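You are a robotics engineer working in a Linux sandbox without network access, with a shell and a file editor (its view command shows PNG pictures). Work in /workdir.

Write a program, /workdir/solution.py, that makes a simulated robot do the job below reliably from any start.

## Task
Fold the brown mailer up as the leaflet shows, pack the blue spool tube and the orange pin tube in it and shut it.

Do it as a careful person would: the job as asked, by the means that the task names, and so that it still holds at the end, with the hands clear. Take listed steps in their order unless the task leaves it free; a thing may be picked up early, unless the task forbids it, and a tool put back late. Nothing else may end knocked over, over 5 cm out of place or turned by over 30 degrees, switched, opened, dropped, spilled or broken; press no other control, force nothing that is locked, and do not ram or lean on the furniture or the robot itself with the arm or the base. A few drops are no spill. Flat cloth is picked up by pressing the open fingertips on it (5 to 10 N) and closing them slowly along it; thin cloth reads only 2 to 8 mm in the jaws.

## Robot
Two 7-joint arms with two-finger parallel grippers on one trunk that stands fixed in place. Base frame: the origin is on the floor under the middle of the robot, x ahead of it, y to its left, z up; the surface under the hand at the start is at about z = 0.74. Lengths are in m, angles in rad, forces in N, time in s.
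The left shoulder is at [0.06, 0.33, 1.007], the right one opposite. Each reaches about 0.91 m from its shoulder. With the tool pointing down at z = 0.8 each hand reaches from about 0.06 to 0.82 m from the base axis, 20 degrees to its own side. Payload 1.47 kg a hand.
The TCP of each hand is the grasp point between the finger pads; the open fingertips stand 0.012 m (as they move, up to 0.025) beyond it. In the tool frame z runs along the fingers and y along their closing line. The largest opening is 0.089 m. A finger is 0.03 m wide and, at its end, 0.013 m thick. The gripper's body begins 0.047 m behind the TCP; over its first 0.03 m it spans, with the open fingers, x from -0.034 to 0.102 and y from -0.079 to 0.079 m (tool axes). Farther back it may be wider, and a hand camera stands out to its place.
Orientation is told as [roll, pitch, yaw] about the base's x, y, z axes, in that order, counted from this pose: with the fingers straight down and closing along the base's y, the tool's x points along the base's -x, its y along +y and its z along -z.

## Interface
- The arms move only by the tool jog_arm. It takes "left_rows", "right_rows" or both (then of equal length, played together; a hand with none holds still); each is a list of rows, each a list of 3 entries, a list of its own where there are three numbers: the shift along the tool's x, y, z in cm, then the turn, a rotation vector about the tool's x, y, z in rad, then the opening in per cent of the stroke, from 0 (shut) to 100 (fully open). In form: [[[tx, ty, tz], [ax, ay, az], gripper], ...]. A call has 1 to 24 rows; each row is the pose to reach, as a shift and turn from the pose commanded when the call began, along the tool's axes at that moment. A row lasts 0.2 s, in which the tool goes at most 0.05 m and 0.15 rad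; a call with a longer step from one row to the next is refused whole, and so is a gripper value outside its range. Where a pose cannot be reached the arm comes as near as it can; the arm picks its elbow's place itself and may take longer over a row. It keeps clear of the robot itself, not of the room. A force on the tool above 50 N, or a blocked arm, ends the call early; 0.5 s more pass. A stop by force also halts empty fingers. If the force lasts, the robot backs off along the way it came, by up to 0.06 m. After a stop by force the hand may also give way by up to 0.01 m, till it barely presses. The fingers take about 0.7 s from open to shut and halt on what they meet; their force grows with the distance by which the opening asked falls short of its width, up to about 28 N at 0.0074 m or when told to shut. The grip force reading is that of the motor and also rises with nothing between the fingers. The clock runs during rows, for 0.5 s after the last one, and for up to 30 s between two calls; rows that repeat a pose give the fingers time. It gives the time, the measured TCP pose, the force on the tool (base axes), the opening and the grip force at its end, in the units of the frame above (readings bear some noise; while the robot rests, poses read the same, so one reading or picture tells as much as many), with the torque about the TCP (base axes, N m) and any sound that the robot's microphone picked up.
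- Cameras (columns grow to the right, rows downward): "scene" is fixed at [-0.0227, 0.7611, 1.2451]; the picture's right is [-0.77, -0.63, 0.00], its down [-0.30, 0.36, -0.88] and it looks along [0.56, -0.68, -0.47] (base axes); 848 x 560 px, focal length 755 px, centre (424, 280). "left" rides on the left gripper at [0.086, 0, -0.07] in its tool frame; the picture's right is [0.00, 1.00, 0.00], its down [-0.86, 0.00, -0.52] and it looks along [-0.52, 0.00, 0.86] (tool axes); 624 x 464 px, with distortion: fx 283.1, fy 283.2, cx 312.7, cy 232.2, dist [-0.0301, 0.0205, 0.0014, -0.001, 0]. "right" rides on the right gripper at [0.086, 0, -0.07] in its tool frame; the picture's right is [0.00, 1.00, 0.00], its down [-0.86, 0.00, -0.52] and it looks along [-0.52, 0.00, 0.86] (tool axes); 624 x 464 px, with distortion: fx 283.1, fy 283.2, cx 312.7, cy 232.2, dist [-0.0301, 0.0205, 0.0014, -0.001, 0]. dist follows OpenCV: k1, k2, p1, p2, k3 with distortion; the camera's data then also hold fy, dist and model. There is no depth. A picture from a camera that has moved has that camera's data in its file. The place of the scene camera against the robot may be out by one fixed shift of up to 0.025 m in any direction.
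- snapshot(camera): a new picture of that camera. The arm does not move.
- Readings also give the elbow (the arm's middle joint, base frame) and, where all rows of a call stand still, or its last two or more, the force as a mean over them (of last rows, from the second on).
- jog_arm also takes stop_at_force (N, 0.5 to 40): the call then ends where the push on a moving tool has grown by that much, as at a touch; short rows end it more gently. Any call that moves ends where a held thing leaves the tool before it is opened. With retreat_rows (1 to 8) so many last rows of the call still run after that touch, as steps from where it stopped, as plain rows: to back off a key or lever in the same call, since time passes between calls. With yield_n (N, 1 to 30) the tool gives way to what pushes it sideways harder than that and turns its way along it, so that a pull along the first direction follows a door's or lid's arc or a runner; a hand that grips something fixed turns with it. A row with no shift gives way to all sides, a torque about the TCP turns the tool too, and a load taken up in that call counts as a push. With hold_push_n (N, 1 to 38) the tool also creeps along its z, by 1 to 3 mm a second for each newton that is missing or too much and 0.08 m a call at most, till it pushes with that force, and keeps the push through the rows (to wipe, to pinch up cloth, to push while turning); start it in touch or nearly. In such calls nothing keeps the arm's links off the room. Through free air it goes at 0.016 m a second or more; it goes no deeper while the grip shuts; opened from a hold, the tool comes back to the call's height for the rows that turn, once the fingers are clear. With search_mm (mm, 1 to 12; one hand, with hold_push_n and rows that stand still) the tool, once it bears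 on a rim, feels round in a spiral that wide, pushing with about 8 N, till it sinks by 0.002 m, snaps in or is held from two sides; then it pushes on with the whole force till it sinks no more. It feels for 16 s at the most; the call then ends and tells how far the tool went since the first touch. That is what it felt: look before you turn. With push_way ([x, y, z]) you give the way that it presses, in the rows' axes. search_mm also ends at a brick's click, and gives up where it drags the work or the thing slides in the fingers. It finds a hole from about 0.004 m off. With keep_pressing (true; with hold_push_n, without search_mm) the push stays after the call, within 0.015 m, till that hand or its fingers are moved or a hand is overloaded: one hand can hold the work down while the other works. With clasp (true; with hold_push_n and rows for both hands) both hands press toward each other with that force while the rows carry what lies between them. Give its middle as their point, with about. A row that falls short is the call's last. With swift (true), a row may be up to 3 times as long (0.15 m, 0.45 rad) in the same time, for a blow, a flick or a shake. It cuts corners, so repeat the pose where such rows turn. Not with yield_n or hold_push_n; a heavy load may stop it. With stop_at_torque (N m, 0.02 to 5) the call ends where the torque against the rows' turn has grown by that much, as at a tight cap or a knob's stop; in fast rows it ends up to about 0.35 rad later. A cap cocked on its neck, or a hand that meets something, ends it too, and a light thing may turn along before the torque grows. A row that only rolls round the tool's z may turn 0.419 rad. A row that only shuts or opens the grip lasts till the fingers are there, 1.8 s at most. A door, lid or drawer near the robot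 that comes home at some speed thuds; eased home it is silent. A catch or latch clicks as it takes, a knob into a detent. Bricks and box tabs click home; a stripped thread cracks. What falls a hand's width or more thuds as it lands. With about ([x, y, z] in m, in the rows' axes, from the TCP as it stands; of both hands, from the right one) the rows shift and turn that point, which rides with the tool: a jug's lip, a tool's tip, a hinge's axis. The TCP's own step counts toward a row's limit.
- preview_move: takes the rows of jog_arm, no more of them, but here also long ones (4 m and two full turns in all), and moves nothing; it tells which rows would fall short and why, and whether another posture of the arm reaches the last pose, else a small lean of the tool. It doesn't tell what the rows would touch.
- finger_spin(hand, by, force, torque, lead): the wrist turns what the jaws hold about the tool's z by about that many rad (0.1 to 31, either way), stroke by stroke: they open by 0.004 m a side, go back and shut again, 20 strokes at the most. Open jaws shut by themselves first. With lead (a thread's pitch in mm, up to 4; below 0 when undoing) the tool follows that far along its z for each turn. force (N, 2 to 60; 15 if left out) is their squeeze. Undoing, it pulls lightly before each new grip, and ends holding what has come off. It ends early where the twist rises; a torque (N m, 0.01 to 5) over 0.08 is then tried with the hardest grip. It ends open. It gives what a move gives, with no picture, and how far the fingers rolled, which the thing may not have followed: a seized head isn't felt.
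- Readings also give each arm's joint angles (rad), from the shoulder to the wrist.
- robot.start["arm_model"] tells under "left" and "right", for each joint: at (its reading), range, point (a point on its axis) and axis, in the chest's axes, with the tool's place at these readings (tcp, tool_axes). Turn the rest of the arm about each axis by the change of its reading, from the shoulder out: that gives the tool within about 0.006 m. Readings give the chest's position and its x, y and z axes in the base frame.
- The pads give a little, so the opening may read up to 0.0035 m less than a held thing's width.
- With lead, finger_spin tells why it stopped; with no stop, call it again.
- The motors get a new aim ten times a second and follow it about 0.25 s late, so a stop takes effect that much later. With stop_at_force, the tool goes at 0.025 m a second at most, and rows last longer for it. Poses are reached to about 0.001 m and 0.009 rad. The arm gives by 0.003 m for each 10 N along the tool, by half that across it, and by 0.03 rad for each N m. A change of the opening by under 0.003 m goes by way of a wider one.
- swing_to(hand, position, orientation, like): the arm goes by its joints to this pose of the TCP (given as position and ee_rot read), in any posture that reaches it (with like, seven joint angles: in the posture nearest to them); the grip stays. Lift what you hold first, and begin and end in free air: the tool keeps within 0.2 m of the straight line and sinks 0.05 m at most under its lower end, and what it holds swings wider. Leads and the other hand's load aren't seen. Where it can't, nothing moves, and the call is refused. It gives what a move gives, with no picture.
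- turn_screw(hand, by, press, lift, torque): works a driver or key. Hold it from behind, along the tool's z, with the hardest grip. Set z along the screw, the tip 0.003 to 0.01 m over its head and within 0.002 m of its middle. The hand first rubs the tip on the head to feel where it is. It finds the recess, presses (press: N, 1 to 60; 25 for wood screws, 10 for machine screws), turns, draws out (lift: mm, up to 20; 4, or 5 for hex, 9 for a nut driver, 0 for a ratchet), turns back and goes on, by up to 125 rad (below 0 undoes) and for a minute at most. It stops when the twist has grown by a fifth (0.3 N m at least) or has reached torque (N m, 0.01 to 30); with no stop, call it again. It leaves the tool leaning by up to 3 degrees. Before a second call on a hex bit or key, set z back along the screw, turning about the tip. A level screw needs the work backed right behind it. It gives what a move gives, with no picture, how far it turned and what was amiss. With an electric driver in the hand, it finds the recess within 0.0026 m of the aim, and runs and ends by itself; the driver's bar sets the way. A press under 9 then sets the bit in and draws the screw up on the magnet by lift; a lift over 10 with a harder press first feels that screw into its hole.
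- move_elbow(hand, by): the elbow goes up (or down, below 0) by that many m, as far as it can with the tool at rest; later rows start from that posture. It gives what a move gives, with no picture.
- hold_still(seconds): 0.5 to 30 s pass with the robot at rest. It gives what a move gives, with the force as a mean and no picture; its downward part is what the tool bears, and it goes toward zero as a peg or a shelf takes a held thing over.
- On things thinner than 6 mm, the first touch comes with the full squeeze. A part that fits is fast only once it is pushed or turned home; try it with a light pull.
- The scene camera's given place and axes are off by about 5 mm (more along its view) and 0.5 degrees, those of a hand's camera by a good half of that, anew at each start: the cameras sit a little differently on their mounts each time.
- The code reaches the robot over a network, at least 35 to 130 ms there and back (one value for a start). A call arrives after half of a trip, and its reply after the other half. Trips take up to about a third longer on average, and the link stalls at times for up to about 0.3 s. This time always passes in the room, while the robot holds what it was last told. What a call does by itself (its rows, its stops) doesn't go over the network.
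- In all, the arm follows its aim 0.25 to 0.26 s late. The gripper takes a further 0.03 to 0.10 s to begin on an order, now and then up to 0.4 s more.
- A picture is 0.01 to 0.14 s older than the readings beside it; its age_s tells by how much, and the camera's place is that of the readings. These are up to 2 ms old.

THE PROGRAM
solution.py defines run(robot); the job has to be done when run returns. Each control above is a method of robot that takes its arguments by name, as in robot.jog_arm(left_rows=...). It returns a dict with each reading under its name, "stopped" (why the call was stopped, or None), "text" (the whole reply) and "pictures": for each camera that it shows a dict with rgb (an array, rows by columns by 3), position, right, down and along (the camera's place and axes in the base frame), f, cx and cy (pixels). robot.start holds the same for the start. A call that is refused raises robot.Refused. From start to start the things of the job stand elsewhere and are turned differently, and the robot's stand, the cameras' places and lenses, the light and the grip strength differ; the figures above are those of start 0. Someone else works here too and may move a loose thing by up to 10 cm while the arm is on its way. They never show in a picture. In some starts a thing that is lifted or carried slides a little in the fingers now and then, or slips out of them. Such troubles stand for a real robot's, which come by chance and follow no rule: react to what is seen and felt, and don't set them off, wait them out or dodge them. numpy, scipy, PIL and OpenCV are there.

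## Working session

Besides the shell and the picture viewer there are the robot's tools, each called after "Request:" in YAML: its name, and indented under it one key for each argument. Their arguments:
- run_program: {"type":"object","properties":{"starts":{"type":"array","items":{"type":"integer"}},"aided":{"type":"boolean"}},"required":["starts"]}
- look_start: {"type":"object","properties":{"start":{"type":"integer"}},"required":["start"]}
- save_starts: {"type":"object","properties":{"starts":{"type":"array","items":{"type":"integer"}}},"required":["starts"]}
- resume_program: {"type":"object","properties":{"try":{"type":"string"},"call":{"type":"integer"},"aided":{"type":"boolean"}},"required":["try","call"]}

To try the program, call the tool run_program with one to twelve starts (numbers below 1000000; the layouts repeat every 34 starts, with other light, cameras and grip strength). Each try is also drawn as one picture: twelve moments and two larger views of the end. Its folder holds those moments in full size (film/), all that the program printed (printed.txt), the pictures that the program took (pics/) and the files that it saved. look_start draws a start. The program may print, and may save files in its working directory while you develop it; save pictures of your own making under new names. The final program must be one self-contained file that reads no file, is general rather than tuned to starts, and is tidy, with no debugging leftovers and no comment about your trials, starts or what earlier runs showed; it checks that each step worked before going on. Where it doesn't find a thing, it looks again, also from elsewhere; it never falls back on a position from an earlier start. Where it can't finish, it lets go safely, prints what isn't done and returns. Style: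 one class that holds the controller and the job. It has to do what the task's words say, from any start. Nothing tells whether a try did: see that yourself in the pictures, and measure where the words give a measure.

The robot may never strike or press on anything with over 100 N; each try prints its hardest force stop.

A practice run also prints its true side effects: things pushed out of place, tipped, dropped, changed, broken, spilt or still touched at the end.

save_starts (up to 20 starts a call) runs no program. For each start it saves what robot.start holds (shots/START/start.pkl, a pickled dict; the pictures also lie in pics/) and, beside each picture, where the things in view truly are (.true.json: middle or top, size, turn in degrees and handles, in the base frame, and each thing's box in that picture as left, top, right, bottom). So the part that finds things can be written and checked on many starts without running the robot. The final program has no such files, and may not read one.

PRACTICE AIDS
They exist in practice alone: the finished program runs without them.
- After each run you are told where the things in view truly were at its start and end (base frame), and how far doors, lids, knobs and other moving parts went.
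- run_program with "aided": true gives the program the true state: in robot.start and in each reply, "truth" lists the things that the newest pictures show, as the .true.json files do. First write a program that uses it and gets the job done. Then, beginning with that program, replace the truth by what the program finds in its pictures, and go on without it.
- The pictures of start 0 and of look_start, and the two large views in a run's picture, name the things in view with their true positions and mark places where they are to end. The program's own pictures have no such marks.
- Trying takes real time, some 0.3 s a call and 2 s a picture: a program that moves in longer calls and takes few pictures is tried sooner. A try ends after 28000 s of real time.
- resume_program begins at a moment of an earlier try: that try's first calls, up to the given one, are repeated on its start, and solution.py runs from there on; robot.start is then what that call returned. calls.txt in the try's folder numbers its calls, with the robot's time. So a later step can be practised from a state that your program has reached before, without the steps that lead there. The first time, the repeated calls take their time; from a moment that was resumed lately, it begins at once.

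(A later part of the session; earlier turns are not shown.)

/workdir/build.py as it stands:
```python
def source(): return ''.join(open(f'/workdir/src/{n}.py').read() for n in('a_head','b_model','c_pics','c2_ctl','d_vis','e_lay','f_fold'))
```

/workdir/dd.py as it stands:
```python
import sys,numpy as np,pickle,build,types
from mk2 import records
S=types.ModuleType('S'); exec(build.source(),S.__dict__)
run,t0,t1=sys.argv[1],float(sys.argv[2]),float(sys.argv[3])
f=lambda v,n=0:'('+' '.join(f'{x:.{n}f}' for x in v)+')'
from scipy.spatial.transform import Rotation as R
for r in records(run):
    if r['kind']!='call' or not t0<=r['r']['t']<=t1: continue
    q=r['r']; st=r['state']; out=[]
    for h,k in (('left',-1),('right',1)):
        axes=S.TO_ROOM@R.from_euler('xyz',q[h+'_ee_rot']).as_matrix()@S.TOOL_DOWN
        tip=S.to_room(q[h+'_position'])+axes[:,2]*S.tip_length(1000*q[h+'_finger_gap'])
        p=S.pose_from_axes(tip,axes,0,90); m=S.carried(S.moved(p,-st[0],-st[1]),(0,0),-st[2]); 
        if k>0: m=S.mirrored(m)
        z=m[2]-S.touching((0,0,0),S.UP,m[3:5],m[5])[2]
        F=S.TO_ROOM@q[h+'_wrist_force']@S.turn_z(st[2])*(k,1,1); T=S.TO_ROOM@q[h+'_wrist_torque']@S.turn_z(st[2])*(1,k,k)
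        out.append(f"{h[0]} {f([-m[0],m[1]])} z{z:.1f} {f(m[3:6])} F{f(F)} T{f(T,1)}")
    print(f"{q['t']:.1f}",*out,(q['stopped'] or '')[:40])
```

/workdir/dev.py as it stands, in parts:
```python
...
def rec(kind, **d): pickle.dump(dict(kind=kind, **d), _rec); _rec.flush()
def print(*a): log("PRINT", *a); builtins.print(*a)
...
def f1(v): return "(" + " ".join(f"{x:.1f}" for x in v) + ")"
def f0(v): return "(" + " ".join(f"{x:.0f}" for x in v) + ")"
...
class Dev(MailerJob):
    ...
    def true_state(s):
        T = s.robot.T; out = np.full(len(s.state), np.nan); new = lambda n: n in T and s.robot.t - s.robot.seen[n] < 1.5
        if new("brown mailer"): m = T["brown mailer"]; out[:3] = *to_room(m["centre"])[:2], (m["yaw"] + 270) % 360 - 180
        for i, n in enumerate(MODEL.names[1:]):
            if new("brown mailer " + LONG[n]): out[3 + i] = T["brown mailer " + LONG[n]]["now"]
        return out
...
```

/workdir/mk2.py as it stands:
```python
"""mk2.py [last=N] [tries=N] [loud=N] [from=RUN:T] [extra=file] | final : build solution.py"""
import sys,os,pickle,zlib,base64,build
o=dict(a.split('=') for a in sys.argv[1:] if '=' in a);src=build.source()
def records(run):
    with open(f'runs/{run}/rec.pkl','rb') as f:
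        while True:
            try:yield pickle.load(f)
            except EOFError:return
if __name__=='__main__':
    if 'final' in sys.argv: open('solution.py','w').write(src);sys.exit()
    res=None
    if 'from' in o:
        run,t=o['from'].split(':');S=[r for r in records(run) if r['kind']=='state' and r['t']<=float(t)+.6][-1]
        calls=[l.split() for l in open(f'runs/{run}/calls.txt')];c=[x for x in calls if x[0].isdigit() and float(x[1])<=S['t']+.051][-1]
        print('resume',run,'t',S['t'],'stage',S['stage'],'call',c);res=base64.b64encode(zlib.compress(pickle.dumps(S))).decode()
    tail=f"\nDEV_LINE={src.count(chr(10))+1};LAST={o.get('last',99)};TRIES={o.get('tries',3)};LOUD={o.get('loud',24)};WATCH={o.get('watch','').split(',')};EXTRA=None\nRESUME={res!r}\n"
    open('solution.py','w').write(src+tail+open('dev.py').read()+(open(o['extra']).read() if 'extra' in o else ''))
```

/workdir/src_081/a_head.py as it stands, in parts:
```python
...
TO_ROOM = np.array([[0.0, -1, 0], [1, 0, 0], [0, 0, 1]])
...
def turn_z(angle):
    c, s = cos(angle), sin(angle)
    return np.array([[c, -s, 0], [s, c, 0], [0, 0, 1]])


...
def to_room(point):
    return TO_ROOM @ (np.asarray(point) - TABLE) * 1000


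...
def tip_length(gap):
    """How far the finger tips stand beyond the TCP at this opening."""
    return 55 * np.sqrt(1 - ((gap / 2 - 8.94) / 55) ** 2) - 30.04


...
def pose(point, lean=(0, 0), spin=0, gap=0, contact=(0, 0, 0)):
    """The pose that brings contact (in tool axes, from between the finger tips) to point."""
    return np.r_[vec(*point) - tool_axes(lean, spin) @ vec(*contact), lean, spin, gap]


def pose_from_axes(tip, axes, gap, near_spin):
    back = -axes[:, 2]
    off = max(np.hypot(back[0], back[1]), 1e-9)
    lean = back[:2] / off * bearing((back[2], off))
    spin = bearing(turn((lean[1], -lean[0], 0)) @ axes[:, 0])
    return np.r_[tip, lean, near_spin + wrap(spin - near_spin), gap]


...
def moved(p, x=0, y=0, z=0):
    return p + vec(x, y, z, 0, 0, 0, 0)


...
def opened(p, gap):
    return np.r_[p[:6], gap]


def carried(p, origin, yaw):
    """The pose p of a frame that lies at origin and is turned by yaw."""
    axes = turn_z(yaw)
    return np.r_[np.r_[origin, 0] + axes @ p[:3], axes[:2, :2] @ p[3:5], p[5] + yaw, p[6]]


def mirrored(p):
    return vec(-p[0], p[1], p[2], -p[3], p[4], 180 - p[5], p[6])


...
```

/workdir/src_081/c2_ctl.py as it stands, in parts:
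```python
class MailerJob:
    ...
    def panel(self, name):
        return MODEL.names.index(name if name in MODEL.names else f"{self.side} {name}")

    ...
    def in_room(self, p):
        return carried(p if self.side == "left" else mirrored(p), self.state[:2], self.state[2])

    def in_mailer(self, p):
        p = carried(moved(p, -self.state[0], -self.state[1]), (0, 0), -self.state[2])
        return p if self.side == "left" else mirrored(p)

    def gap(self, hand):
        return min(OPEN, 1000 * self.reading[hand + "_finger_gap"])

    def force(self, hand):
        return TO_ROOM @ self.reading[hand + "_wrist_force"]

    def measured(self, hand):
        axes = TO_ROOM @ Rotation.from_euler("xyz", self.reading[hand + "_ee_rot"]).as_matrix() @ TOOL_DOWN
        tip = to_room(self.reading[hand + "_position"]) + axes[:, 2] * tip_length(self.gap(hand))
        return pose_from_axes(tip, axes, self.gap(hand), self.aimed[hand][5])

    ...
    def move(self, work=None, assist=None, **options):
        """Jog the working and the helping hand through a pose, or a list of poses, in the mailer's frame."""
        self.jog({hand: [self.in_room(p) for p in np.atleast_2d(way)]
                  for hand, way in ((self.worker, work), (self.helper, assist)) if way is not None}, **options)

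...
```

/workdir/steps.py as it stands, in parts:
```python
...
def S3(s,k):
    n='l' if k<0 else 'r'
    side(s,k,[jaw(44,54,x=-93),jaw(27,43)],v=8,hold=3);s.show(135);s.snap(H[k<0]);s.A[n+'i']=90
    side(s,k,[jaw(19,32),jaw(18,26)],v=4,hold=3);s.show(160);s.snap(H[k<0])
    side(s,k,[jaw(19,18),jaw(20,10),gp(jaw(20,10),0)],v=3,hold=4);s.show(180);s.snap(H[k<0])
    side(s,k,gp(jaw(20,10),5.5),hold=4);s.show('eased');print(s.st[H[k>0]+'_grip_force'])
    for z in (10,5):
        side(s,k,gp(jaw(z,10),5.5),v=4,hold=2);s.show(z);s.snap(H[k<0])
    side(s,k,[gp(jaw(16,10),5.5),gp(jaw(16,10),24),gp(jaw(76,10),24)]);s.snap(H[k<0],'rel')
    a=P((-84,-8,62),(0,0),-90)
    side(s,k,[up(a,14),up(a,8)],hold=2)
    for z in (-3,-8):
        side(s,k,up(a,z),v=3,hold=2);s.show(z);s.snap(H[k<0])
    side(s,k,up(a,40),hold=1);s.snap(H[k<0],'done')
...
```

```bash
cd /workdir && python3 dd.py 081_start253 495 560 | cut -c1-220; cat src/c2_ctl* | head -260
```

```text
496.5 l (45 -52) z12.1 (-12 -0 180) F(-1 1 5) T(-0.0 -0.2 0.0) r (221 -13) z138.3 (-0 -0 -53) F(-1 1 1) T(0.0 -0.0 -0.0) 
497.7 l (45 -52) z12.1 (-12 -0 180) F(0 -0 8) T(-0.1 0.4 0.0) r (221 -13) z68.1 (-0 -0 -53) F(-1 0 -0) T(-0.0 -0.0 0.0) 
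500.3 l (45 -52) z12.1 (-12 -0 180) F(-1 1 6) T(-0.0 -0.1 -0.0) r (122 -12) z109.7 (-0 -0 -62) F(0 -0 -0) T(-0.0 -0.0 -0.0) 
505.0 l (45 -52) z12.0 (-12 -0 180) F(0 -0 8) T(-0.0 0.4 0.1) r (71 -8) z66.8 (0 0 -82) F(-0 -1 1) T(-0.0 0.0 0.0) 
507.4 l (45 -53) z11.5 (-12 -0 180) F(1 -1 7) T(0.0 0.3 0.1) r (68 -7) z27.5 (0 -0 -90) F(4 1 5) T(-0.0 -0.1 0.0) 
509.4 l (45 -53) z11.1 (-12 -0 180) F(1 1 6) T(0.1 0.4 0.1) r (78 -7) z19.1 (-0 0 -90) F(3 1 5) T(0.1 -0.1 0.0) 
511.8 l (45 -53) z10.9 (-12 -0 180) F(-0 -0 4) T(0.1 0.4 0.1) r (82 -8) z19.0 (-1 -0 -90) F(-2 1 3) T(-0.2 0.3 0.0) 
513.6 l (44 -53) z10.8 (-12 -0 180) F(-1 0 4) T(0.0 0.5 0.1) r (82 -8) z19.1 (-1 0 -90) F(-2 -0 2) T(0.1 0.4 0.0) 
516.0 l (44 -53) z10.7 (-12 -0 180) F(0 1 5) T(0.0 0.4 0.1) r (83 -8) z19.1 (-0 -0 -90) F(5 -11 33) T(-0.3 -0.1 -0.1) 
517.6 l (45 -53) z10.8 (-12 -0 180) F(-0 -0 5) T(0.1 -0.1 -0.0) r (84 -9) z75.9 (0 -0 -90) F(0 1 0) T(-0.0 -0.0 0.0) 
519.4 l (45 -53) z10.8 (-12 -0 180) F(-0 -0 6) T(-0.0 0.4 0.1) r (85 -7) z69.7 (0 -0 -90) F(-0 -1 -1) T(0.0 0.0 0.0) 
521.8 l (45 -53) z10.7 (-12 -0 180) F(0 -0 5) T(0.1 0.4 0.1) r (83 -7) z61.7 (-0 -0 -90) F(3 -4 14) T(-0.1 -0.0 0.0) 
523.4 l (45 -53) z10.7 (-12 -0 180) F(-1 1 4) T(0.0 -0.1 0.1) r (165 -12) z121.9 (-0 0 -90) F(-0 -0 -0) T(0.0 0.0 0.0) 
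525.4 l (45 -53) z10.6 (-12 -0 180) F(-1 -0 6) T(0.0 -0.2 0.0) r (165 0) z135.0 (-20 0 0) F(0 -0 -0) T(0.0 -0.0 0.0) 
528.2 l (44 -52) z10.6 (-12 -0 180) F(0 -1 6) T(0.0 -0.2 0.0) r (215 -13) z143.1 (-0 0 -53) F(0 -0 0) T(0.0 0.0 -0.0) 
529.4 l (44 -52) z10.6 (-12 -0 180) F(-0 1 4) T(-0.0 -0.2 -0.0) r (217 -12) z71.4 (-0 -0 -53) F(-1 -0 0) T(-0.0 -0.0 0.0) 
532.0 l (44 -52) z10.6 (-12 -0 180) F(-1 0 6) T(0.0 -0.2 -0.0) r (123 -10) z107.3 (-0 0 -62) F(-1 -0 0) T(-0.0 -0.0 0.0) 
536.0 l (44 -52) z10.6 (-12 -0 180) F(-1 0 6) T(-0.0 -0.2 0.0) r (71 -8) z65.7 (0 -0 -82) F(-0 1 0) T(-0.0 -0.0 -0.0) 
537.9 l (47 -51) z10.4 (-12 -1 181) F(0 0 0) T(0.0 0.1 -0.1) r (69 -5) z56.7 (2 0 -89) F(-0 1 3) T(-0.1 -0.1 -0.0) stopped in row 7 (right hand): the force
540.1 l (46 -50) z10.6 (-12 -1 181) F(-0 0 -1) T(0.0 0.0 -0.0) r (67 -4) z125.0 (1 0 -89) F(0 -1 0) T(0.0 -0.0 0.0) 
541.0 l (46 -50) z10.6 (-12 -1 181) F(1 0 0) T(-0.0 -0.0 -0.0) r (67 -3) z147.8 (1 0 -89) F(-0 0 0) T(0.0 0.0 -0.0) 
542.8 l (46 -50) z10.6 (-12 -1 181) F(-0 0 0) T(0.0 -0.0 0.0) r (165 0) z134.6 (-20 -0 0) F(1 1 1) T(-0.0 0.0 0.0) 
545.9 l (45 -53) z10.6 (-12 -0 180) F(1 -1 -0) T(-0.0 -0.0 0.0) r (218 -12) z140.1 (-0 -0 -53) F(-0 0 -0) T(0.0 -0.0 -0.0) 
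547.1 l (45 -53) z10.6 (-12 -0 180) F(1 -1 1) T(0.1 0.2 0.1) r (222 -14) z71.9 (-0 0 -53) F(0 1 -0) T(0.0 -0.0 -0.0) 
549.7 l (45 -53) z10.6 (-12 -0 180) F(-0 -0 -0) T(0.0 -0.0 -0.0) r (121 -10) z108.7 (-0 0 -62) F(-1 -0 0) T(-0.0 -0.0 0.0) 
553.7 l (45 -53) z10.5 (-12 -0 180) F(0 -1 -1) T(-0.0 0.0 -0.0) r (72 -9) z66.1 (0 0 -82) F(-0 1 0) T(0.0 -0.0 0.0) 
556.1 l (50 -51) z10.3 (-12 -1 182) F(9 1 1) T(0.0 0.3 -0.4) r (70 -2) z40.1 (-0 -1 271) F(7 1 16) T(-0.3 -0.1 0.1) 
558.1 l (44 -52) z10.8 (-12 -0 180) F(-1 2 -1) T(0.0 -0.1 0.0) r (72 -8) z23.7 (-0 -0 269) F(-4 -1 9) T(0.0 -0.1 0.1) 

class MailerJob:
    """The controller and the job.

    Steps are written for the mailer's left side, with the left hand working and the right hand
    helping. With side set to "right" they are mirrored and the hands change roles.
    """

    def __init__(self, robot):
        self.robot = robot
        self.reading = robot.start
        self.aimed = {}
        for hand, sign in zip(HANDS, (1, -1)):
            way = bearing(to_room(self.reading[hand + "_position"])[:2] - shoulder(hand))
            self.aimed[hand] = pose(UP, spin=way + sign * np.degrees(self.reading[hand + "_joint angles"][6]))
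            self.aimed[hand] = self.measured(hand)
        self.tint = {}
        self.mounts = np.zeros(MOUNT_SLACK.shape)
        self.mounts_known = np.diag(MOUNT_SLACK.ravel() ** -2)
        self.state = np.zeros(len(MODEL.names) + 2)
        self.side = "left"
        self.holder = None
        self.outlook = pose((-165, 0, 140), (-20, 0), 0)
        self.tubes = {}
        self.edge = self.sides = self.clear = self.foot = self.home = self.stand = None

    # Moving

    @property
    def worker(self):
        return self.side

    @property
    def helper(self):
        return "right" if self.side == "left" else "left"

    def panel(self, name):
        return MODEL.names.index(name if name in MODEL.names else f"{self.side} {name}")

    def fold(self, name):
        return self.state[self.panel(name) + 2]

    def in_room(self, p):
        return carried(p if self.side == "left" else mirrored(p), self.state[:2], self.state[2])

    def in_mailer(self, p):
        p = carried(moved(p, -self.state[0], -self.state[1]), (0, 0), -self.state[2])
        return p if self.side == "left" else mirrored(p)

    def gap(self, hand):
        return min(OPEN, 1000 * self.reading[hand + "_finger_gap"])

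    def force(self, hand):
        return TO_ROOM @ self.reading[hand + "_wrist_force"]

    def measured(self, hand):
        axes = TO_ROOM @ Rotation.from_euler("xyz", self.reading[hand + "_ee_rot"]).as_matrix() @ TOOL_DOWN
        tip = to_room(self.reading[hand + "_position"]) + axes[:, 2] * tip_length(self.gap(hand))
        return pose_from_axes(tip, axes, self.gap(hand), self.aimed[hand][5])

    def resume(self):
        """After a stop the hands are aimed at where they stand."""
        for hand in HANDS:
            self.aimed[hand] = opened(self.measured(hand), self.aimed[hand][6])

    def jog(self, ways, speed=40, turn_rate=7.5, hold=0, **options):
        """Take hands together through their lists of room poses, by speed mm and turn_rate degrees a row.

        Card that slides off between open fingers stops the robot as a lost load does; then the move
        goes on. A grip that matters is checked by its width afterwards.
        """
        rows = {hand: [self.aimed[hand]] for hand in ways}
        for index in range(max(map(len, ways.values()))):
            legs = {hand: (rows[hand][-1], way[min(index, len(way) - 1)]) for hand, way in ways.items()}
            count = 1 + int(max(max(np.linalg.norm(tcp(b)[0] - tcp(a)[0]) / speed, np.linalg.norm((b - a)[:3]) / speed,
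                                    np.linalg.norm((b - a)[3:6]) / turn_rate, abs(b[6] - a[6]) / 25)
                                for a, b in legs.values()))
            for hand, (a, b) in legs.items():
                rows[hand] += list(np.linspace(a, b, count + 1)[1:])
        rows = {hand: way[1:] + way[-1:] * hold for hand, way in rows.items()}
        for first in range(0, max(map(len, rows.values())), 24):
            orders = {}
            for hand, way in rows.items():
                place, axes = tcp(self.aimed[hand])
                orders[hand + "_rows"] = [[(axes.T @ (tcp(p)[0] - place) / 10).tolist(),
                                           Rotation.from_matrix(axes.T @ tcp(p)[1]).as_rotvec().tolist(),
                                           float(np.clip(100 * p[6] / OPEN, 0, 100))] for p in way[first:first + 24]]
            self.reading = self.robot.jog_arm(**orders, **options)
            self.aimed.update({hand: way[first:first + 24][-1] for hand, way in rows.items()})
            slip = re.search(r"row (\d+).*left the tool", self.reading["stopped"] or "")
            if slip:
                rest = {hand: rows.get(hand, [])[first + int(slip[1]):] or [self.aimed[hand]] for hand in HANDS}
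                self.resume()
                return self.jog(rest, speed, turn_rate, **options)
            if self.reading["stopped"] or "out of reach" in self.reading["text"]:
                self.resume()
                raise Setback(self.reading["stopped"] or "out of reach")

    def swing(self, hand, p):
        """Take a hand through free air to a room pose, with its elbow upright."""
        p = opened(p, self.aimed[hand][6])
        if abs(p - self.aimed[hand]).max() < 1.5:
            return
        place, axes = tcp(p)
        try:
            self.reading = self.robot.swing_to(
                hand=hand, position=(TO_ROOM.T @ place / 1000 + TABLE).tolist(), like=posture(hand, p)[0].tolist(),
                orientation=Rotation.from_matrix(TO_ROOM.T @ axes @ TOOL_DOWN).as_euler("xyz").tolist())
        except self.robot.Refused:
            self.jog({hand: [p]})
            return
        self.aimed[hand] = p
        if self.reading["stopped"]:
            self.resume()
            raise Setback(self.reading["stopped"])

    def move(self, work=None, assist=None, **options):
        """Jog the working and the helping hand through a pose, or a list of poses, in the mailer's frame."""
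        self.jog({hand: [self.in_room(p) for p in np.atleast_2d(way)]
                  for hand, way in ((self.worker, work), (self.helper, assist)) if way is not None}, **options)

    def reach(self, work=None, assist=None):
        """Swing the hands to poses in the mailer's frame."""
        for hand, p in ((self.worker, work), (self.helper, assist)):
            if p is not None:
                self.swing(hand, self.in_room(p))

    def pose_of(self, hand):
        return self.in_mailer(self.aimed[hand])

    def wait(self, seconds):
        self.reading = self.robot.hold_still(seconds=seconds)

    def bear_down(self, hand, push):
        """Press down with a hand that is about in touch, and ease off what it pushes sideways."""
        for _ in range(4):
            excess = self.force(hand) - push * UP
            if np.linalg.norm(excess) < 2.5:
                return
            self.jog({hand: [moved(self.aimed[hand], *0.55 * excess)]}, speed=6, hold=3)
        if self.force(hand)[2] < 0.6 * push:
            raise Setback("the hand does not bear on the card")

    def touch(self, hand, p, force):
        """Lower a hand toward a room pose until it meets something. Gives how far it stays above the pose."""
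        try:
            self.jog({hand: [p]}, stop_at_force=force)
        except Setback:
            return self.aimed[hand][2] - p[2]
        return 0

    def back_off(self, *hands):
        """Draw hands back along their fingers and then up, clear of everything."""
        for hand in hands:
            for _ in range(3):
                p = self.aimed[hand]
                loose = opened(p, min(OPEN, self.gap(hand) + 10)) if self.gap(hand) > 2 else p
                back = moved(loose, *(-np.clip(130 - p[2], 30, 70) * tcp(p)[1][:, 2]))
                try:
                    self.jog({hand: [loose, loose, back]}, speed=12)
                    self.jog({hand: [raised(back, max(0, 150 - back[2]))]})
                    break
                except Setback:
                    continue

    def achieve(self, what, done, step, check, tries=3):
        """Do a step and check on it until it is done. What says why the job ends without it, if it does."""
        for _ in range(tries):
            if done():
                return
            try:
                if self.holder == self.helper and not self.pinching():
                    self.release_front()
                    self.hold_front()
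                step()
            except Setback:
                self.back_off(*(hand for hand in HANDS if hand != self.holder))
            check()
        if what and not done():
            raise Unfinished(what)

    def crease(self, name, step, rest, enough, *hands):
        """Do a step until a panel, which it should leave at rest degrees, stays at enough or more."""
        guesses = [{name: angle} for angle in (rest, *range(0, 125, 20))]
        self.achieve(f"the {name} panel does not stay folded", lambda: self.fold(name) >= enough, step,
                     lambda: self.look(*(hands or (self.worker,)), guesses=guesses))
```

```bash
cd /workdir && cat dd.py; ls runs/081_start253 | head -20; ls runs | tail -50; cat mk2.py
```

```text
import sys,numpy as np,pickle,build,types
from mk2 import records
S=types.ModuleType('S'); exec(build.source(),S.__dict__)
run,t0,t1=sys.argv[1],float(sys.argv[2]),float(sys.argv[3])
f=lambda v,n=0:'('+' '.join(f'{x:.{n}f}' for x in v)+')'
from scipy.spatial.transform import Rotation as R
for r in records(run):
    if r['kind']!='call' or not t0<=r['r']['t']<=t1: continue
    q=r['r']; st=r['state']; out=[]
    for h,k in (('left',-1),('right',1)):
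        axes=S.TO_ROOM@R.from_euler('xyz',q[h+'_ee_rot']).as_matrix()@S.TOOL_DOWN
        tip=S.to_room(q[h+'_position'])+axes[:,2]*S.tip_length(1000*q[h+'_finger_gap'])
        p=S.pose_from_axes(tip,axes,0,90); m=S.carried(S.moved(p,-st[0],-st[1]),(0,0),-st[2]); 
        if k>0: m=S.mirrored(m)
        z=m[2]-S.touching((0,0,0),S.UP,m[3:5],m[5])[2]
        F=S.TO_ROOM@q[h+'_wrist_force']@S.turn_z(st[2])*(k,1,1); T=S.TO_ROOM@q[h+'_wrist_torque']@S.turn_z(st[2])*(1,k,k)
        out.append(f"{h[0]} {f([-m[0],m[1]])} z{z:.1f} {f(m[3:6])} F{f(F)} T{f(T,1)}")
    print(f"{q['t']:.1f}",*out,(q['stopped'] or '')[:40])
calls.txt
film
film.png
log.txt
pics
printed.txt
rec.pkl
solution.py
076_start0
076_start102
076_start124
076_start22
076_start34
076_start56
076_start68
076_start90
077_start0
077_start22
077_start34
077_start56
077_start68
077_start90
078_start0
078_start22
078_start34
078_start56
078_start68
078_start90
079_start0
079_start14
079_start22
079_start48
079_start56
079_start82
080_start238
080_start239
080_start240
080_start241
080_start242
080_start243
080_start244
080_start245
080_start246
080_start247
080_start248
080_start249
081_start247
081_start251
081_start253
081_start254
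081_start255
081_start256
081_start257
081_start258
081_start259
081_start261
081_start264
081_start267
"""mk2.py [last=N] [tries=N] [loud=N] [from=RUN:T] [extra=file] | final : build solution.py"""
import sys,os,pickle,zlib,base64,build
o=dict(a.split('=') for a in sys.argv[1:] if '=' in a);src=build.source()
def records(run):
    with open(f'runs/{run}/rec.pkl','rb') as f:
        while True:
            try:yield pickle.load(f)
            except EOFError:return
if __name__=='__main__':
    if 'final' in sys.argv: open('solution.py','w').write(src);sys.exit()
    res=None
    if 'from' in o:
        run,t=o['from'].split(':');S=[r for r in records(run) if r['kind']=='state' and r['t']<=float(t)+.6][-1]
        calls=[l.split() for l in open(f'runs/{run}/calls.txt')];c=[x for x in calls if x[0].isdigit() and float(x[1])<=S['t']+.051][-1]
        print('resume',run,'t',S['t'],'stage',S['stage'],'call',c);res=base64.b64encode(zlib.compress(pickle.dumps(S))).decode()
    tail=f"\nDEV_LINE={src.count(chr(10))+1};LAST={o.get('last',99)};TRIES={o.get('tries',3)};LOUD={o.get('loud',24)};WATCH={o.get('watch','').split(',')};EXTRA=None\nRESUME={res!r}\n"
    open('solution.py','w').write(src+tail+open('dev.py').read()+(open(o['extra']).read() if 'extra' in o else ''))
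```

```bash
cd /workdir && cat > sq.py <<'E'
import sys,glob,numpy as np,build,types,os
from mk2 import records
S=types.ModuleType('S'); exec(build.source(),S.__dict__)
from scipy.spatial.transform import Rotation as R
for d in sorted(glob.glob('runs/07[09]_*')+glob.glob('runs/081_*')):
    run=os.path.basename(d)
    if not os.path.exists(d+'/rec.pkl'): continue
    C=[r for r in records(run) if r['kind']=='call']
    def info(r,h):
        q=r['r']; st=r['state']; k=-1 if h=='left' else 1
        axes=S.TO_ROOM@R.from_euler('xyz',q[h+'_ee_rot']).as_matrix()@S.TOOL_DOWN
        tip=S.to_room(q[h+'_position'])+axes[:,2]*S.tip_length(1000*q[h+'_finger_gap'])
        p=S.pose_from_axes(tip,axes,0,90); m=S.carried(S.moved(p,-st[0],-st[1]),(0,0),-st[2])
        if k>0: m=S.mirrored(m)
        F=S.TO_ROOM@q[h+'_wrist_force']@S.turn_z(st[2])*(k,1,1)
        return m,1000*q[h+'_finger_gap'],q[h+'_grip_force'],F,q['text']
    for i,r in enumerate(C):
        for h in('left','right'):
            m,g,gf,F,tx=info(r,h)
            if abs(m[0]+68)<6 and abs(m[1]+8)<6 and 22<m[2]<33 and abs((m[5]+90+180)%360-180)<8 and i+4<len(C):
                out=[]
                for j in range(0,4):
                    m,g,gf,F,tx=info(C[i+j],h)
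                    out.append(f"x{-m[0]:.0f} z{m[2]:.1f} g{g:.1f}/{gf:.0f} F{F[0]:.0f},{F[2]:.0f}"+('*' if 'click' in tx else ''))
                m,g,gf,F,tx=info(C[i+4],h)
                print(run[4:].replace('start',''),h[0],f"{r['r']['t']:.0f}",' | '.join(out),'|',f"z{m[2]:.1f} F{F[2]:.0f}"+('*' if 'click' in tx else ''))
E
python3 sq.py
```

```text
205 l 347 x68 z27.7 g43.6/0 F-1,1 | x76 z19.3 g25.5/1 F-0,3 | x85 z20.3 g9.4/28 F2,-0 | x85 z20.4 g9.4/10 F2,-1 | z10.2 F12*
205 r 495 x69 z28.5 g42.9/2 F0,0 | x68 z28.7 g42.9/2 F2,2 | x76 z21.0 g26.3/2 F-1,-1 | x77 z19.5 g26.0/2 F0,3 | z20.1 F2
205 r 496 x68 z28.7 g42.9/2 F2,2 | x76 z21.0 g26.3/2 F-1,-1 | x77 z19.5 g26.0/2 F0,3 | x86 z20.1 g9.4/25 F2,2 | z20.1 F-2
206 l 340 x69 z26.2 g41.5/2 F2,2 | x77 z19.7 g25.8/0 F-0,1 | x77 z19.8 g26.2/2 F1,3 | x86 z20.7 g9.4/17 F2,3 | z20.7 F1
206 r 490 x67 z27.6 g43.0/1 F-1,1 | x76 z18.1 g25.5/1 F-1,1 | x85 z19.6 g9.1/18 F1,-1 | x85 z20.0 g9.1/18 F-1,0 | z16.8 F23*
207 l 346 x68 z28.3 g43.7/1 F-1,1 | x77 z19.5 g25.9/2 F-1,0 | x76 z18.9 g25.9/1 F1,2 | x85 z19.9 g9.2/24 F2,0 | z19.9 F1
207 r 493 x68 z27.2 g43.7/2 F2,2 | x76 z18.6 g26.3/2 F1,3 | x86 z19.7 g9.0/28 F2,0 | x86 z19.7 g9.0/10 F2,0 | z13.8 F14*
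208 l 382 x69 z26.1 g43.2/1 F-0,1 | x77 z20.1 g29.5/1 F-2,1 | x77 z18.8 g25.9/1 F-1,2 | x86 z19.5 g9.1/17 F1,0 | z19.7 F-2
208 r 543 x68 z28.0 g43.6/0 F0,3 | x77 z20.8 g24.3/5 F2,6 | x84 z21.1 g13.8/23 F0,5 | x85 z21.3 g9.4/12 F0,2 | z14.3 F18*
209 l 334 x68 z27.7 g43.9/2 F2,4 | x78 z17.9 g26.0/3 F3,1 | x85 z19.0 g9.7/23 F3,-0 | x85 z19.2 g9.7/9 F2,-1 | z11.5 F15*
209 r 478 x68 z27.8 g43.7/0 F-0,1 | x76 z18.5 g26.5/1 F0,1 | x76 z18.2 g25.9/1 F-2,2 | x84 z19.1 g9.1/23 F-2,0 | z19.1 F-1
210 l 327 x68 z26.5 g44.1/2 F2,2 | x76 z19.3 g26.3/2 F-0,3 | x85 z19.6 g9.4/21 F2,0 | x85 z19.7 g9.4/9 F3,1 | z12.1 F11*
210 r 480 x69 z28.5 g43.6/1 F-0,1 | x77 z19.6 g26.2/2 F1,2 | x86 z20.6 g9.4/19 F1,2 | x86 z20.6 g9.4/19 F1,2 | z12.2 F13*
211 l 352 x68 z27.6 g43.4/0 F-1,0 | x77 z17.9 g26.2/1 F-1,2 | x85 z19.2 g9.1/21 F1,0 | x84 z19.2 g9.1/20 F-1,0 | z13.7 F17*
211 r 504 x69 z26.8 g43.8/3 F2,3 | x78 z20.0 g24.7/4 F3,6 | x86 z20.6 g9.1/23 F3,5 | x86 z20.6 g9.1/12 F4,5 | z14.2 F18*
212 l 372 x68 z28.0 g43.7/2 F2,3 | x77 z18.8 g24.5/2 F2,4 | x86 z20.2 g9.0/27 F2,3 | x86 z20.2 g9.0/12 F3,2 | z11.4 F14*
212 r 527 x68 z27.7 g43.0/2 F1,3 | x76 z18.1 g26.6/1 F0,2 | x76 z18.4 g26.6/1 F-0,-0 | x85 z20.2 g9.4/19 F2,2 | z20.2 F-1
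213 l 330 x68 z27.3 g43.7/2 F-1,1 | x78 z20.4 g23.5/3 F3,4 | x85 z21.3 g9.7/16 F2,6 | x85 z21.3 g9.2/16 F0,2 | z14.5 F19*
213 r 480 x68 z27.2 g42.8/0 F0,2 | x77 z17.6 g26.7/1 F0,0 | x86 z19.0 g9.3/26 F-0,-1 | x85 z19.4 g9.6/12 F1,-1 | z14.9 F16*
214 l 354 x68 z27.3 g43.6/3 F3,3 | x76 z18.6 g27.4/3 F2,3 | x86 z19.3 g9.6/17 F3,0 | x86 z19.3 g9.6/9 F3,1 | z10.8 F12*
214 r 500 x67 z28.5 g43.3/0 F0,2 | x77 z18.2 g26.2/1 F-2,1 | x84 z19.7 g9.5/13 F1,3 | x84 z19.7 g9.5/13 F2,0 | z12.1 F12*
215 l 344 x68 z27.8 g43.3/0 F0,2 | x76 z17.7 g26.4/1 F-2,0 | x85 z19.8 g9.3/19 F3,-1 | x85 z19.8 g9.3/19 F2,-1 | z11.7 F13*
215 r 487 x68 z27.4 g43.2/0 F-1,2 | x76 z18.5 g26.2/1 F-0,2 | x76 z18.6 g26.2/1 F-2,0 | x85 z20.3 g9.2/24 F-1,2 | z20.3 F0
216 l 357 x68 z28.1 g43.4/2 F1,2 | x76 z19.1 g27.1/1 F1,1 | x85 z20.4 g9.4/22 F3,1 | x85 z20.4 g9.4/10 F3,0 | z10.6 F11*
216 r 503 x68 z27.3 g42.9/1 F1,2 | x77 z18.6 g26.3/2 F1,2 | x86 z19.5 g9.2/25 F3,-0 | x85 z19.5 g9.2/10 F2,-0 | z10.8 F11*
0 l 466 x68 z27.9 g43.6/1 F2,3 | x77 z18.9 g24.7/3 F1,3 | x85 z20.0 g9.5/28 F3,3 | x85 z20.0 g9.5/12 F2,0 | z12.5 F15*
0 r 616 x68 z27.5 g43.2/1 F0,2 | x76 z19.5 g25.3/3 F1,4 | x86 z20.3 g9.1/14 F1,2 | x86 z20.3 g9.1/15 F2,5 | z12.4 F16*
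14 l 668 x69 z28.2 g43.6/2 F2,4 | x77 z19.0 g25.7/2 F-0,1 | x77 z18.8 g25.4/2 F-0,2 | x85 z19.9 g9.3/28 F2,0 | z19.9 F-0
14 r 806 x68 z27.7 g42.5/1 F-1,2 | x76 z18.7 g26.2/1 F-1,0 | x85 z19.7 g9.2/28 F3,2 | x85 z19.7 g9.2/9 F-0,-0 | z11.4 F13*
22 l 480 x68 z27.6 g43.2/0 F-1,1 | x76 z18.5 g26.5/1 F0,2 | x85 z20.1 g9.8/18 F2,3 | x84 z20.1 g9.8/8 F2,-0 | z10.0 F9*
22 r 619 x68 z28.6 g43.9/1 F2,2 | x77 z19.8 g27.0/2 F2,2 | x86 z20.5 g9.6/12 F2,2 | x86 z20.5 g9.0/13 F3,2 | z13.2 F15*
48 l 655 x68 z27.5 g42.9/1 F1,3 | x76 z18.8 g29.5/1 F-1,2 | x76 z18.1 g26.2/1 F-0,2 | x85 z19.3 g9.6/19 F-1,-0 | z19.3 F-1
48 r 795 x68 z27.4 g44.0/2 F0,4 | x77 z19.8 g24.3/3 F2,6 | x85 z21.1 g9.3/24 F1,2 | x85 z21.0 g9.7/12 F1,4 | z13.5 F18*
56 l 560 x68 z27.2 g43.9/2 F2,3 | x77 z17.6 g26.7/2 F1,0 | x77 z17.7 g26.7/1 F-0,0 | x85 z18.8 g9.0/19 F3,-1 | z18.8 F-1
56 r 701 x67 z28.4 g43.2/0 F1,1 | x75 z19.4 g28.8/1 F-1,1 | x77 z18.8 g26.1/0 F-1,-0 | x85 z20.1 g9.3/20 F-3,-1 | z20.1 F-1
82 l 702 x69 z28.4 g43.6/2 F0,2 | x78 z18.0 g25.2/3 F2,-1 | x85 z19.7 g9.0/22 F3,3 | x85 z19.7 g9.0/12 F3,3 | z11.2 F12*
82 r 841 x68 z28.0 g43.5/1 F-1,2 | x77 z19.2 g26.1/1 F-3,2 | x84 z20.4 g9.3/23 F-2,0 | x84 z20.4 g9.3/12 F-1,3 | z11.2 F13*
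247 l 352 x69 z26.6 g42.7/2 F3,2 | x76 z21.4 g23.6/4 F3,5 | x84 z22.0 g14.4/21 F1,3 | x85 z21.8 g12.6/17 F1,4 | z16.6 F22*
247 r 493 x68 z28.1 g43.5/1 F-0,1 | x77 z18.8 g25.0/1 F-0,2 | x85 z20.2 g9.1/27 F2,0 | x85 z20.3 g9.1/15 F3,0 | z17.2 F21*
251 l 357 x69 z27.5 g43.7/1 F1,3 | x78 z21.0 g24.3/0 F-0,1 | x78 z19.0 g25.3/3 F1,2 | x85 z19.9 g9.4/18 F2,-1 | z19.8 F0
251 r 495 x68 z26.8 g43.3/1 F-0,2 | x76 z18.5 g26.6/1 F-1,2 | x76 z18.6 g26.6/1 F-2,2 | x84 z19.2 g9.0/18 F-0,0 | z19.2 F2
253 l 360 x69 z27.5 g43.8/0 F-1,2 | x77 z19.2 g26.4/1 F-1,1 | x77 z18.0 g26.6/1 F0,2 | x85 z19.5 g9.2/16 F1,-0 | z19.5 F-1
253 r 507 x68 z27.6 g44.3/2 F4,5 | x78 z19.1 g25.1/3 F3,5 | x82 z19.1 g19.1/16 F-2,3 | x82 z19.2 g18.0/22 F-2,2 | z19.2 F33
253 r 558 x72 z23.8 g39.7/8 F-4,9 | x83 z21.1 g35.6/7 F-0,6 | x82 z22.1 g34.4/4 F-1,6 | x82 z20.8 g32.3/9 F0,3 | z19.9 F35
254 l 351 x69 z27.7 g43.6/1 F1,2 | x77 z19.8 g24.5/3 F0,1 | x77 z19.8 g26.4/2 F-0,2 | x86 z20.1 g9.1/28 F3,2 | z20.2 F2
254 r 492 x67 z27.5 g43.1/1 F-1,2 | x76 z18.3 g26.4/0 F-1,1 | x85 z19.7 g9.2/24 F1,2 | x84 z19.7 g9.7/12 F0,0 | z14.7 F19*
255 l 350 x68 z26.7 g42.8/1 F-0,2 | x77 z19.2 g28.8/1 F-1,1 | x76 z18.2 g26.5/1 F-1,1 | x85 z19.9 g9.2/23 F1,4 | z19.9 F0
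255 r 488 x69 z27.0 g43.8/1 F3,3 | x77 z20.9 g24.6/4 F3,6 | x86 z21.3 g9.3/16 F3,6 | x86 z21.3 g9.3/17 F4,5 | z14.2 F18*
256 l 358 x68 z28.0 g43.7/0 F1,2 | x77 z20.2 g24.4/4 F-0,1 | x77 z18.3 g24.8/2 F2,2 | x85 z19.6 g9.3/16 F2,4 | z19.6 F0
256 r 498 x68 z27.5 g43.2/2 F-1,1 | x76 z18.5 g27.2/1 F1,2 | x76 z18.7 g26.4/1 F-1,0 | x85 z19.9 g9.0/13 F2,1 | z19.9 F-1
257 l 339 x69 z26.1 g42.7/1 F-1,2 | x77 z17.6 g25.8/1 F-2,-1 | x85 z19.2 g9.0/18 F-0,0 | x85 z19.2 g9.0/18 F0,-1 | z16.2 F23*
257 r 486 x68 z27.7 g43.9/3 F2,2 | x77 z20.1 g24.6/3 F3,6 | x86 z20.9 g9.0/19 F2,6 | x86 z20.9 g9.0/19 F2,2 | z12.8 F16*
258 l 358 x68 z28.4 g43.7/2 F2,3 | x76 z18.3 g27.1/2 F1,1 | x77 z18.4 g27.1/2 F0,2 | x85 z19.7 g9.3/18 F3,1 | z19.4 F0
258 r 505 x69 z27.7 g43.2/1 F1,2 | x77 z19.0 g25.2/3 F1,2 | x86 z20.1 g9.2/20 F1,2 | x86 z20.1 g9.2/20 F1,3 | z11.3 F14*
259 l 363 x68 z27.3 g44.3/2 F2,0 | x77 z18.8 g25.6/3 F3,2 | x85 z19.8 g9.4/13 F4,3 | x85 z19.8 g9.4/14 F2,1 | z12.0 F12*
259 r 501 x68 z27.1 g43.2/0 F-1,2 | x76 z18.3 g25.4/1 F-1,1 | x77 z18.9 g25.4/0 F-1,1 | x84 z20.3 g9.3/11 F-1,0 | z20.3 F0
261 l 402 x68 z28.2 g43.6/2 F1,4 | x77 z17.3 g27.0/1 F-0,1 | x76 z18.2 g27.0/2 F2,-1 | x85 z19.6 g9.0/20 F2,-2 | z19.7 F-2
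261 r 554 x68 z27.3 g43.8/1 F-1,1 | x76 z19.9 g24.9/2 F-0,2 | x85 z20.4 g9.1/21 F1,3 | x85 z20.4 g9.1/12 F1,-0 | z14.6 F19*
264 l 310 x69 z27.4 g43.4/2 F2,4 | x76 z16.6 g27.1/2 F3,0 | x76 z16.8 g27.7/2 F3,0 | x85 z18.3 g9.2/22 F3,-0 | z18.5 F0
264 r 452 x68 z27.9 g43.6/1 F-1,0 | x77 z18.5 g26.5/1 F-1,0 | x85 z19.3 g9.1/24 F2,1 | x85 z19.6 g9.1/12 F-0,-2 | z13.8 F16*
267 l 362 x69 z28.6 g43.1/1 F-0,2 | x77 z19.5 g26.3/1 F-0,1 | x77 z19.3 g26.3/3 F1,3 | x86 z20.8 g9.4/22 F2,1 | z20.8 F1
267 r 499 x68 z28.3 g42.7/2 F0,2 | x76 z18.2 g26.5/2 F-1,1 | x85 z20.1 g9.0/16 F2,1 | x85 z20.0 g9.0/16 F3,0 | z16.8 F23*
```

```bash
cd /workdir && cat dev.py | head -120; sed -n '235,275p' runs/081_start253/calls.txt; python3 - <<'E'
from mk2 import records
print([(round(r['t']),r['stage']) for r in records('081_start253') if r['kind']=='state'])
E
```

```text
# ---------------------------------------------------------------- development wrapper
import pickle, time, traceback, sys, copy, builtins
np.set_printoptions(precision=1, suppress=True, linewidth=220)
_log = open("log.txt", "w"); _rec = open("rec.pkl", "wb")
def log(*a): _log.write(" ".join(str(x) for x in a) + "\n"); _log.flush()
def rec(kind, **d): pickle.dump(dict(kind=kind, **d), _rec); _rec.flush()
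def print(*a): log("PRINT", *a); builtins.print(*a)
LONG = {"front": "front wall", "back": "back wall", "lid": "lid", "flap": "tuck flap"}
for _s in HANDS:
    LONG.update({f"{_s} {a}": f"{_s} {b}" for a, b in (("front ear", "front ear"), ("back ear", "back ear"), ("wing", "lid wing"), ("outer", "outer wall"), ("top", "wall top"), ("inner", "inner wall"))})
SHORT = dict(zip(MODEL.names[1:], "fw bw lid tuck lfe lbe lw lo lt li rfe rbe rw ro rt ri".split()))
def f1(v): return "(" + " ".join(f"{x:.1f}" for x in v) + ")"
def f0(v): return "(" + " ".join(f"{x:.0f}" for x in v) + ")"
def where():
    f = sys._getframe(); n = []
    while f:
        if f.f_lineno < DEV_LINE and "solution" in f.f_code.co_filename + "solution" and f.f_globals.get("DEV_LINE") and f.f_code.co_name not in ("jog", "move", "swing", "reach", "<lambda>", "<listcomp>", "wait", "_move", "ease", "_ease", "bring", "bear_down"):
            n.append(f"{f.f_code.co_name}:{f.f_lineno}")
        f = f.f_back
    return (n + ["?"])[0]
class Spy:
    def __init__(s, robot): s.r = robot; s.start = robot.start; s.Refused = robot.Refused; s.t = robot.start["t"]; s.T = {}; s.seen = {}; s.truth(robot.start)
    def truth(s, r):
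        t = r.get("truth") or []
        if isinstance(t, dict): t = t.get("things", [])
        for x in t: s.T[x["name"]] = x; s.seen[x["name"]] = s.t
    def __getattr__(s, name):
        def call(**kw):
            try: r = getattr(s.r, name)(**kw)
            except s.Refused as e: log("  REFUSED", name, where(), str(e)[:200]); raise
            s.t = r.get("t", s.t)
            if name == "snapshot": s.truth(r); return r
            if name == "preview_move": return r
            F = {h: TO_ROOM @ r[h + "_wrist_force"] for h in HANDS}
            extra = [l[:150] for l in r["text"].split("\n") if l and not l.startswith(("t:", "left_", "right_", "chest", "left joints", "right joints", "hardest", "stops so"))]
            rec("call", name=name, at=where(), kw=kw, r={k: v for k, v in r.items() if k not in ("pictures", "truth", "arm_model")}, side=s.job.side, state=s.job.state.copy())
            if extra or r["stopped"] or max(np.linalg.norm(f) for f in F.values()) > LOUD:
                log(f"   {s.t:.0f} {where()}", *(f"{h[0]}F{f0(F[h])} g{1000*r[h+'_finger_gap']:.1f}" for h in HANDS), r["stopped"] or "", *extra)
            return r
        return call
KEEP = "state".split()
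class Dev(MailerJob):
    stage = 0; last = None
    def dump(s): rec("state", t=s.robot.t, stage=s.stage, d={k: copy.deepcopy(v) for k, v in s.__dict__.items() if k not in ("robot", "reading", "last", "stage")})
    def true_state(s):
        T = s.robot.T; out = np.full(len(s.state), np.nan); new = lambda n: n in T and s.robot.t - s.robot.seen[n] < 1.5
        if new("brown mailer"): m = T["brown mailer"]; out[:3] = *to_room(m["centre"])[:2], (m["yaw"] + 270) % 360 - 180
        for i, n in enumerate(MODEL.names[1:]):
            if new("brown mailer " + LONG[n]): out[3 + i] = T["brown mailer " + LONG[n]]["now"]
        return out
    def report(s, tag):
        t = s.true_state(); d = s.state - t; d[2] = wrap(d[2]); tilt = s.robot.T.get("brown mailer", {}).get("tilt")
        log(f"  {tag} {s.robot.t:.0f} {f1(s.state[:3])} err{f1(d[:3])}" + (f" tilt{tilt}" if tilt else ""), f"sh{s.last.share:.2f}" if s.last else "",
            *(f"{SHORT[n]}={a:.0f}" + (f"/{b:.0f}" if abs(a - b) > 2.5 else "?" if np.isnan(b) and s.robot.T else "") for n, a, b in zip(MODEL.names[1:], s.state[3:], t[3:])
              if abs(a - b) > 2.5 or not (abs(a) < 2.5 or abs(a - 90) < 2.5)))
        rec("truth", t=s.robot.t, est=s.state.copy(), true=t)
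    def fit(s, *a, **k): s.last = MailerJob.fit(s, *a, **k); return s.last
    def view(s, camera, picture=None):
        picture = picture or s.robot.snapshot(camera=camera)["pictures"][camera]
        rec("view", t=s.robot.t, camera=camera, at=where(), meta={k: v for k, v in picture.items() if k != "rgb"}, key=int(picture["rgb"].astype(np.int64).sum()),
            reading={k: v for k, v in s.reading.items() if k not in ("pictures", "truth", "arm_model", "text")}, aimed=dict(s.aimed), mounts=s.mounts.copy(), tint=dict(s.tint),
            true=s.true_state(), things={k: v for k, v in s.robot.T.items() if "tube" in k})
        v = MailerJob.view(s, camera, picture); v.key = int(picture["rgb"].astype(np.int64).sum()); return v
    def track(s, views, guesses=({},), calibrate=False, **k):
        rec("track", t=s.robot.t, keys=[v.key for v in views], guesses=guesses, state=s.state.copy(), side=s.side, mounts=s.mounts.copy(), true=s.true_state(), calibrate=calibrate)
        try: return MailerJob.track(s, views, guesses, calibrate, **k)
        except Setback: log("  TRACK FAILED"); raise
        finally: s.report("track")
    def tube_in(s, views, tube, perched=False):
        rec("tube", t=s.robot.t, keys=[v.key for v in views], name=tube.name, perched=perched, state=s.state.copy(), mounts=s.mounts.copy(), true=s.robot.T.get(tube.name))
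        p = MailerJob.tube_in(s, views, tube, perched); t = s.robot.T.get(tube.name)
        true = np.r_[to_room(t["centre"])[:2], t["yaw"] + 90, to_room(t["centre"])[2] - 13, 0] if t else np.full(5, np.nan)
        d = None if p is None else p - true
        if d is not None: d[2] = wrap(d[2], 180)
        log(f"  tube {tube.name[:4]} {s.robot.t:.0f}", "".join(v.camera[0] for v in views), f0(true) if p is None else f0(p), "NONE" if p is None else "err" + f1(d), f"tilt{t['tilt']}" if t and t.get("tilt") else "")
        return p
    def achieve(s, what, done, step, check, tries=3):
        def step2():
            s.dump(); log(f"> {getattr(step, '__qualname__', '').replace('MailerJob.', '').replace('.<locals>.step', '')} {s.side[0]} {s.robot.t:.0f}")
            try: step()
            except Setback as e: log("  SETBACK", str(e)[:150]); raise
        def check2(): check(); s.dump()
        return MailerJob.achieve(s, what, done, step2, check2, min(tries, TRIES) if tries <= 3 else tries)
    def move(s, *a, **k):
        MailerJob.move(s, *a, **k); w = where()
        if w.split(":")[0] in WATCH and s.robot.T:
            for c in ("scene", s.helper): s.robot.snapshot(camera=c)
            t = s.true_state(); d = t[:3] - s.state[:3]; g = lambda n: t[s.panel(n) + 2]
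            names = ("lid", "flap", "left wing", "right wing") if s.stage > 6 else ("outer", "top", "inner", "back", "front")
            log(f"  watch {s.robot.t:.0f} {w} d{f0(d)}", f0([g(n) for n in names]), *(f"F{f0(turn_z(-s.state[2]) @ s.force(h))}" for h in (s.worker, s.helper)), f"g{s.gap(s.worker):.1f}")
    def map_table(s, *a):
        s.report("survey"); MailerJob.map_table(s, *a); log("  edge", s.edge, "sides", s.sides, "home", s.home, "mounts", *map(f1, s.mounts))
    def stages(s):
        def wrapped(i, name, stage):
            def go():
                s.stage = i; s.dump(); log(f"== {i} {name} t={s.robot.t:.0f} real={time.time() - T0:.0f}"); stage()
            return name, go
        return [wrapped(i, *x) for i, x in enumerate(MailerJob.stages(s))][s.stage:LAST + 1]
T0 = time.time()
def run(robot):
    spy = Spy(robot); job = spy.job = Dev(spy)
    if RESUME:
        import zlib, base64
        d = pickle.loads(zlib.decompress(base64.b64decode(RESUME))); job.__dict__.update(d["d"]); job.stage = d["stage"]
    try:
        EXTRA(job) if EXTRA else job.run()
    except Exception:
        log(traceback.format_exc()); builtins.print("CRASH", traceback.format_exc()[-300:])
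    job.dump(); log(f"== end t={spy.t:.0f} real={time.time() - T0:.0f}")
235 467.4 s jog_arm
236 468.2 s jog_arm
237 470.6 s jog_arm
238 475.0 s swing_to
239 475.1 s snapshot
240 475.3 s snapshot
241 478.6 s swing_to
242 480.5 s jog_arm
243 482.1 s jog_arm
244 485.1 s jog_arm
245 489.1 s jog_arm
246 491.2 s jog_arm
247 492.6 s swing_to
248 492.7 s snapshot
249 492.9 s snapshot
250 496.5 s swing_to
251 497.7 s jog_arm
252 500.3 s jog_arm
253 505.0 s jog_arm
254 507.4 s jog_arm
255 509.4 s jog_arm
256 511.8 s jog_arm
257 513.6 s jog_arm
258 516.0 s jog_arm
259 517.6 s jog_arm
260 519.4 s jog_arm
261 521.8 s jog_arm
262 523.4 s jog_arm
263 525.4 s swing_to
264 525.5 s snapshot
265 525.7 s snapshot
266 528.2 s swing_to
267 529.4 s jog_arm
268 532.0 s jog_arm
269 536.0 s jog_arm
270 537.9 s jog_arm
271 540.1 s jog_arm
272 541.0 s jog_arm
273 542.8 s swing_to
274 542.9 s snapshot
275 543.1 s snapshot
[(0, 0), (22, 1), (22, 1), (43, 1), (43, 1), (63, 1), (63, 1), (75, 1), (75, 1), (88, 1), (88, 1), (99, 1), (107, 2), (110, 2), (142, 2), (142, 2), (173, 2), (173, 2), (219, 2), (219, 3), (219, 3), (234, 3), (241, 3), (264, 3), (264, 3), (285, 3), (285, 3), (297, 3), (297, 3), (317, 3), (317, 3), (337, 3), (337, 3), (347, 3), (347, 3), (379, 3), (390, 4), (390, 4), (402, 4), (402, 4), (425, 4), (425, 4), (445, 4), (445, 4), (455, 4), (455, 4), (475, 4), (475, 4), (493, 4), (493, 4), (525, 4), (525, 4), (543, 4), (543, 4), (597, 4), (609, 4)]
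```

```bash
cd /workdir && cat > x14.py <<'E'
def jaws(z, gap, outside=-89.5):
    return pose((outside + gap / 2, -8, z), (0, 0), -90, gap)
def show(s, tag):
    for c in ("scene", s.helper, s.worker): s.robot.snapshot(camera=c)
    t = s.true_state(); g = lambda n: t[s.panel(n) + 2]
    print(tag, f"{s.robot.t:.0f} d{f1(t[:3] - s.state[:3])}", f0([g(n) for n in ("outer", "top", "inner", "back", "front", "front ear", "back ear")]), "tilt", s.robot.T["brown mailer"].get("tilt"),
          f1(s.in_mailer(s.measured(s.worker))), *(f"F{f0(turn_z(-s.state[2]) @ s.force(h))}" for h in (s.worker, s.helper)), "click" in s.reading["text"])
def EXTRA(s):
    s.aimed[s.worker] = s.in_room(opened(jaws(20, 10), 0))
    show(s, "stalled")
    for z in (23, 26):
        s.move(opened(jaws(z, 10), 0), speed=3, hold=4); show(s, f"lift {z}")
        if s.gap(s.worker) < 12: break
    s.move(opened(jaws(20, 10), 5.5), hold=4); show(s, "ease")
    s.move([opened(jaws(z, 10), 5.5) for z in (10, 5)], speed=4, hold=4); show(s, "down")
    s.move([opened(jaws(16, 10), 5.5), opened(jaws(16, 10), 24), opened(jaws(76, 10), 24)]); show(s, "off")
E
python3 mk2.py from=081_start253:493 extra=x14.py loud=30
```

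```text
resume 081_start253 t 492.6 stage 4 call ['247', '492.6', 's', 'swing_to']
```

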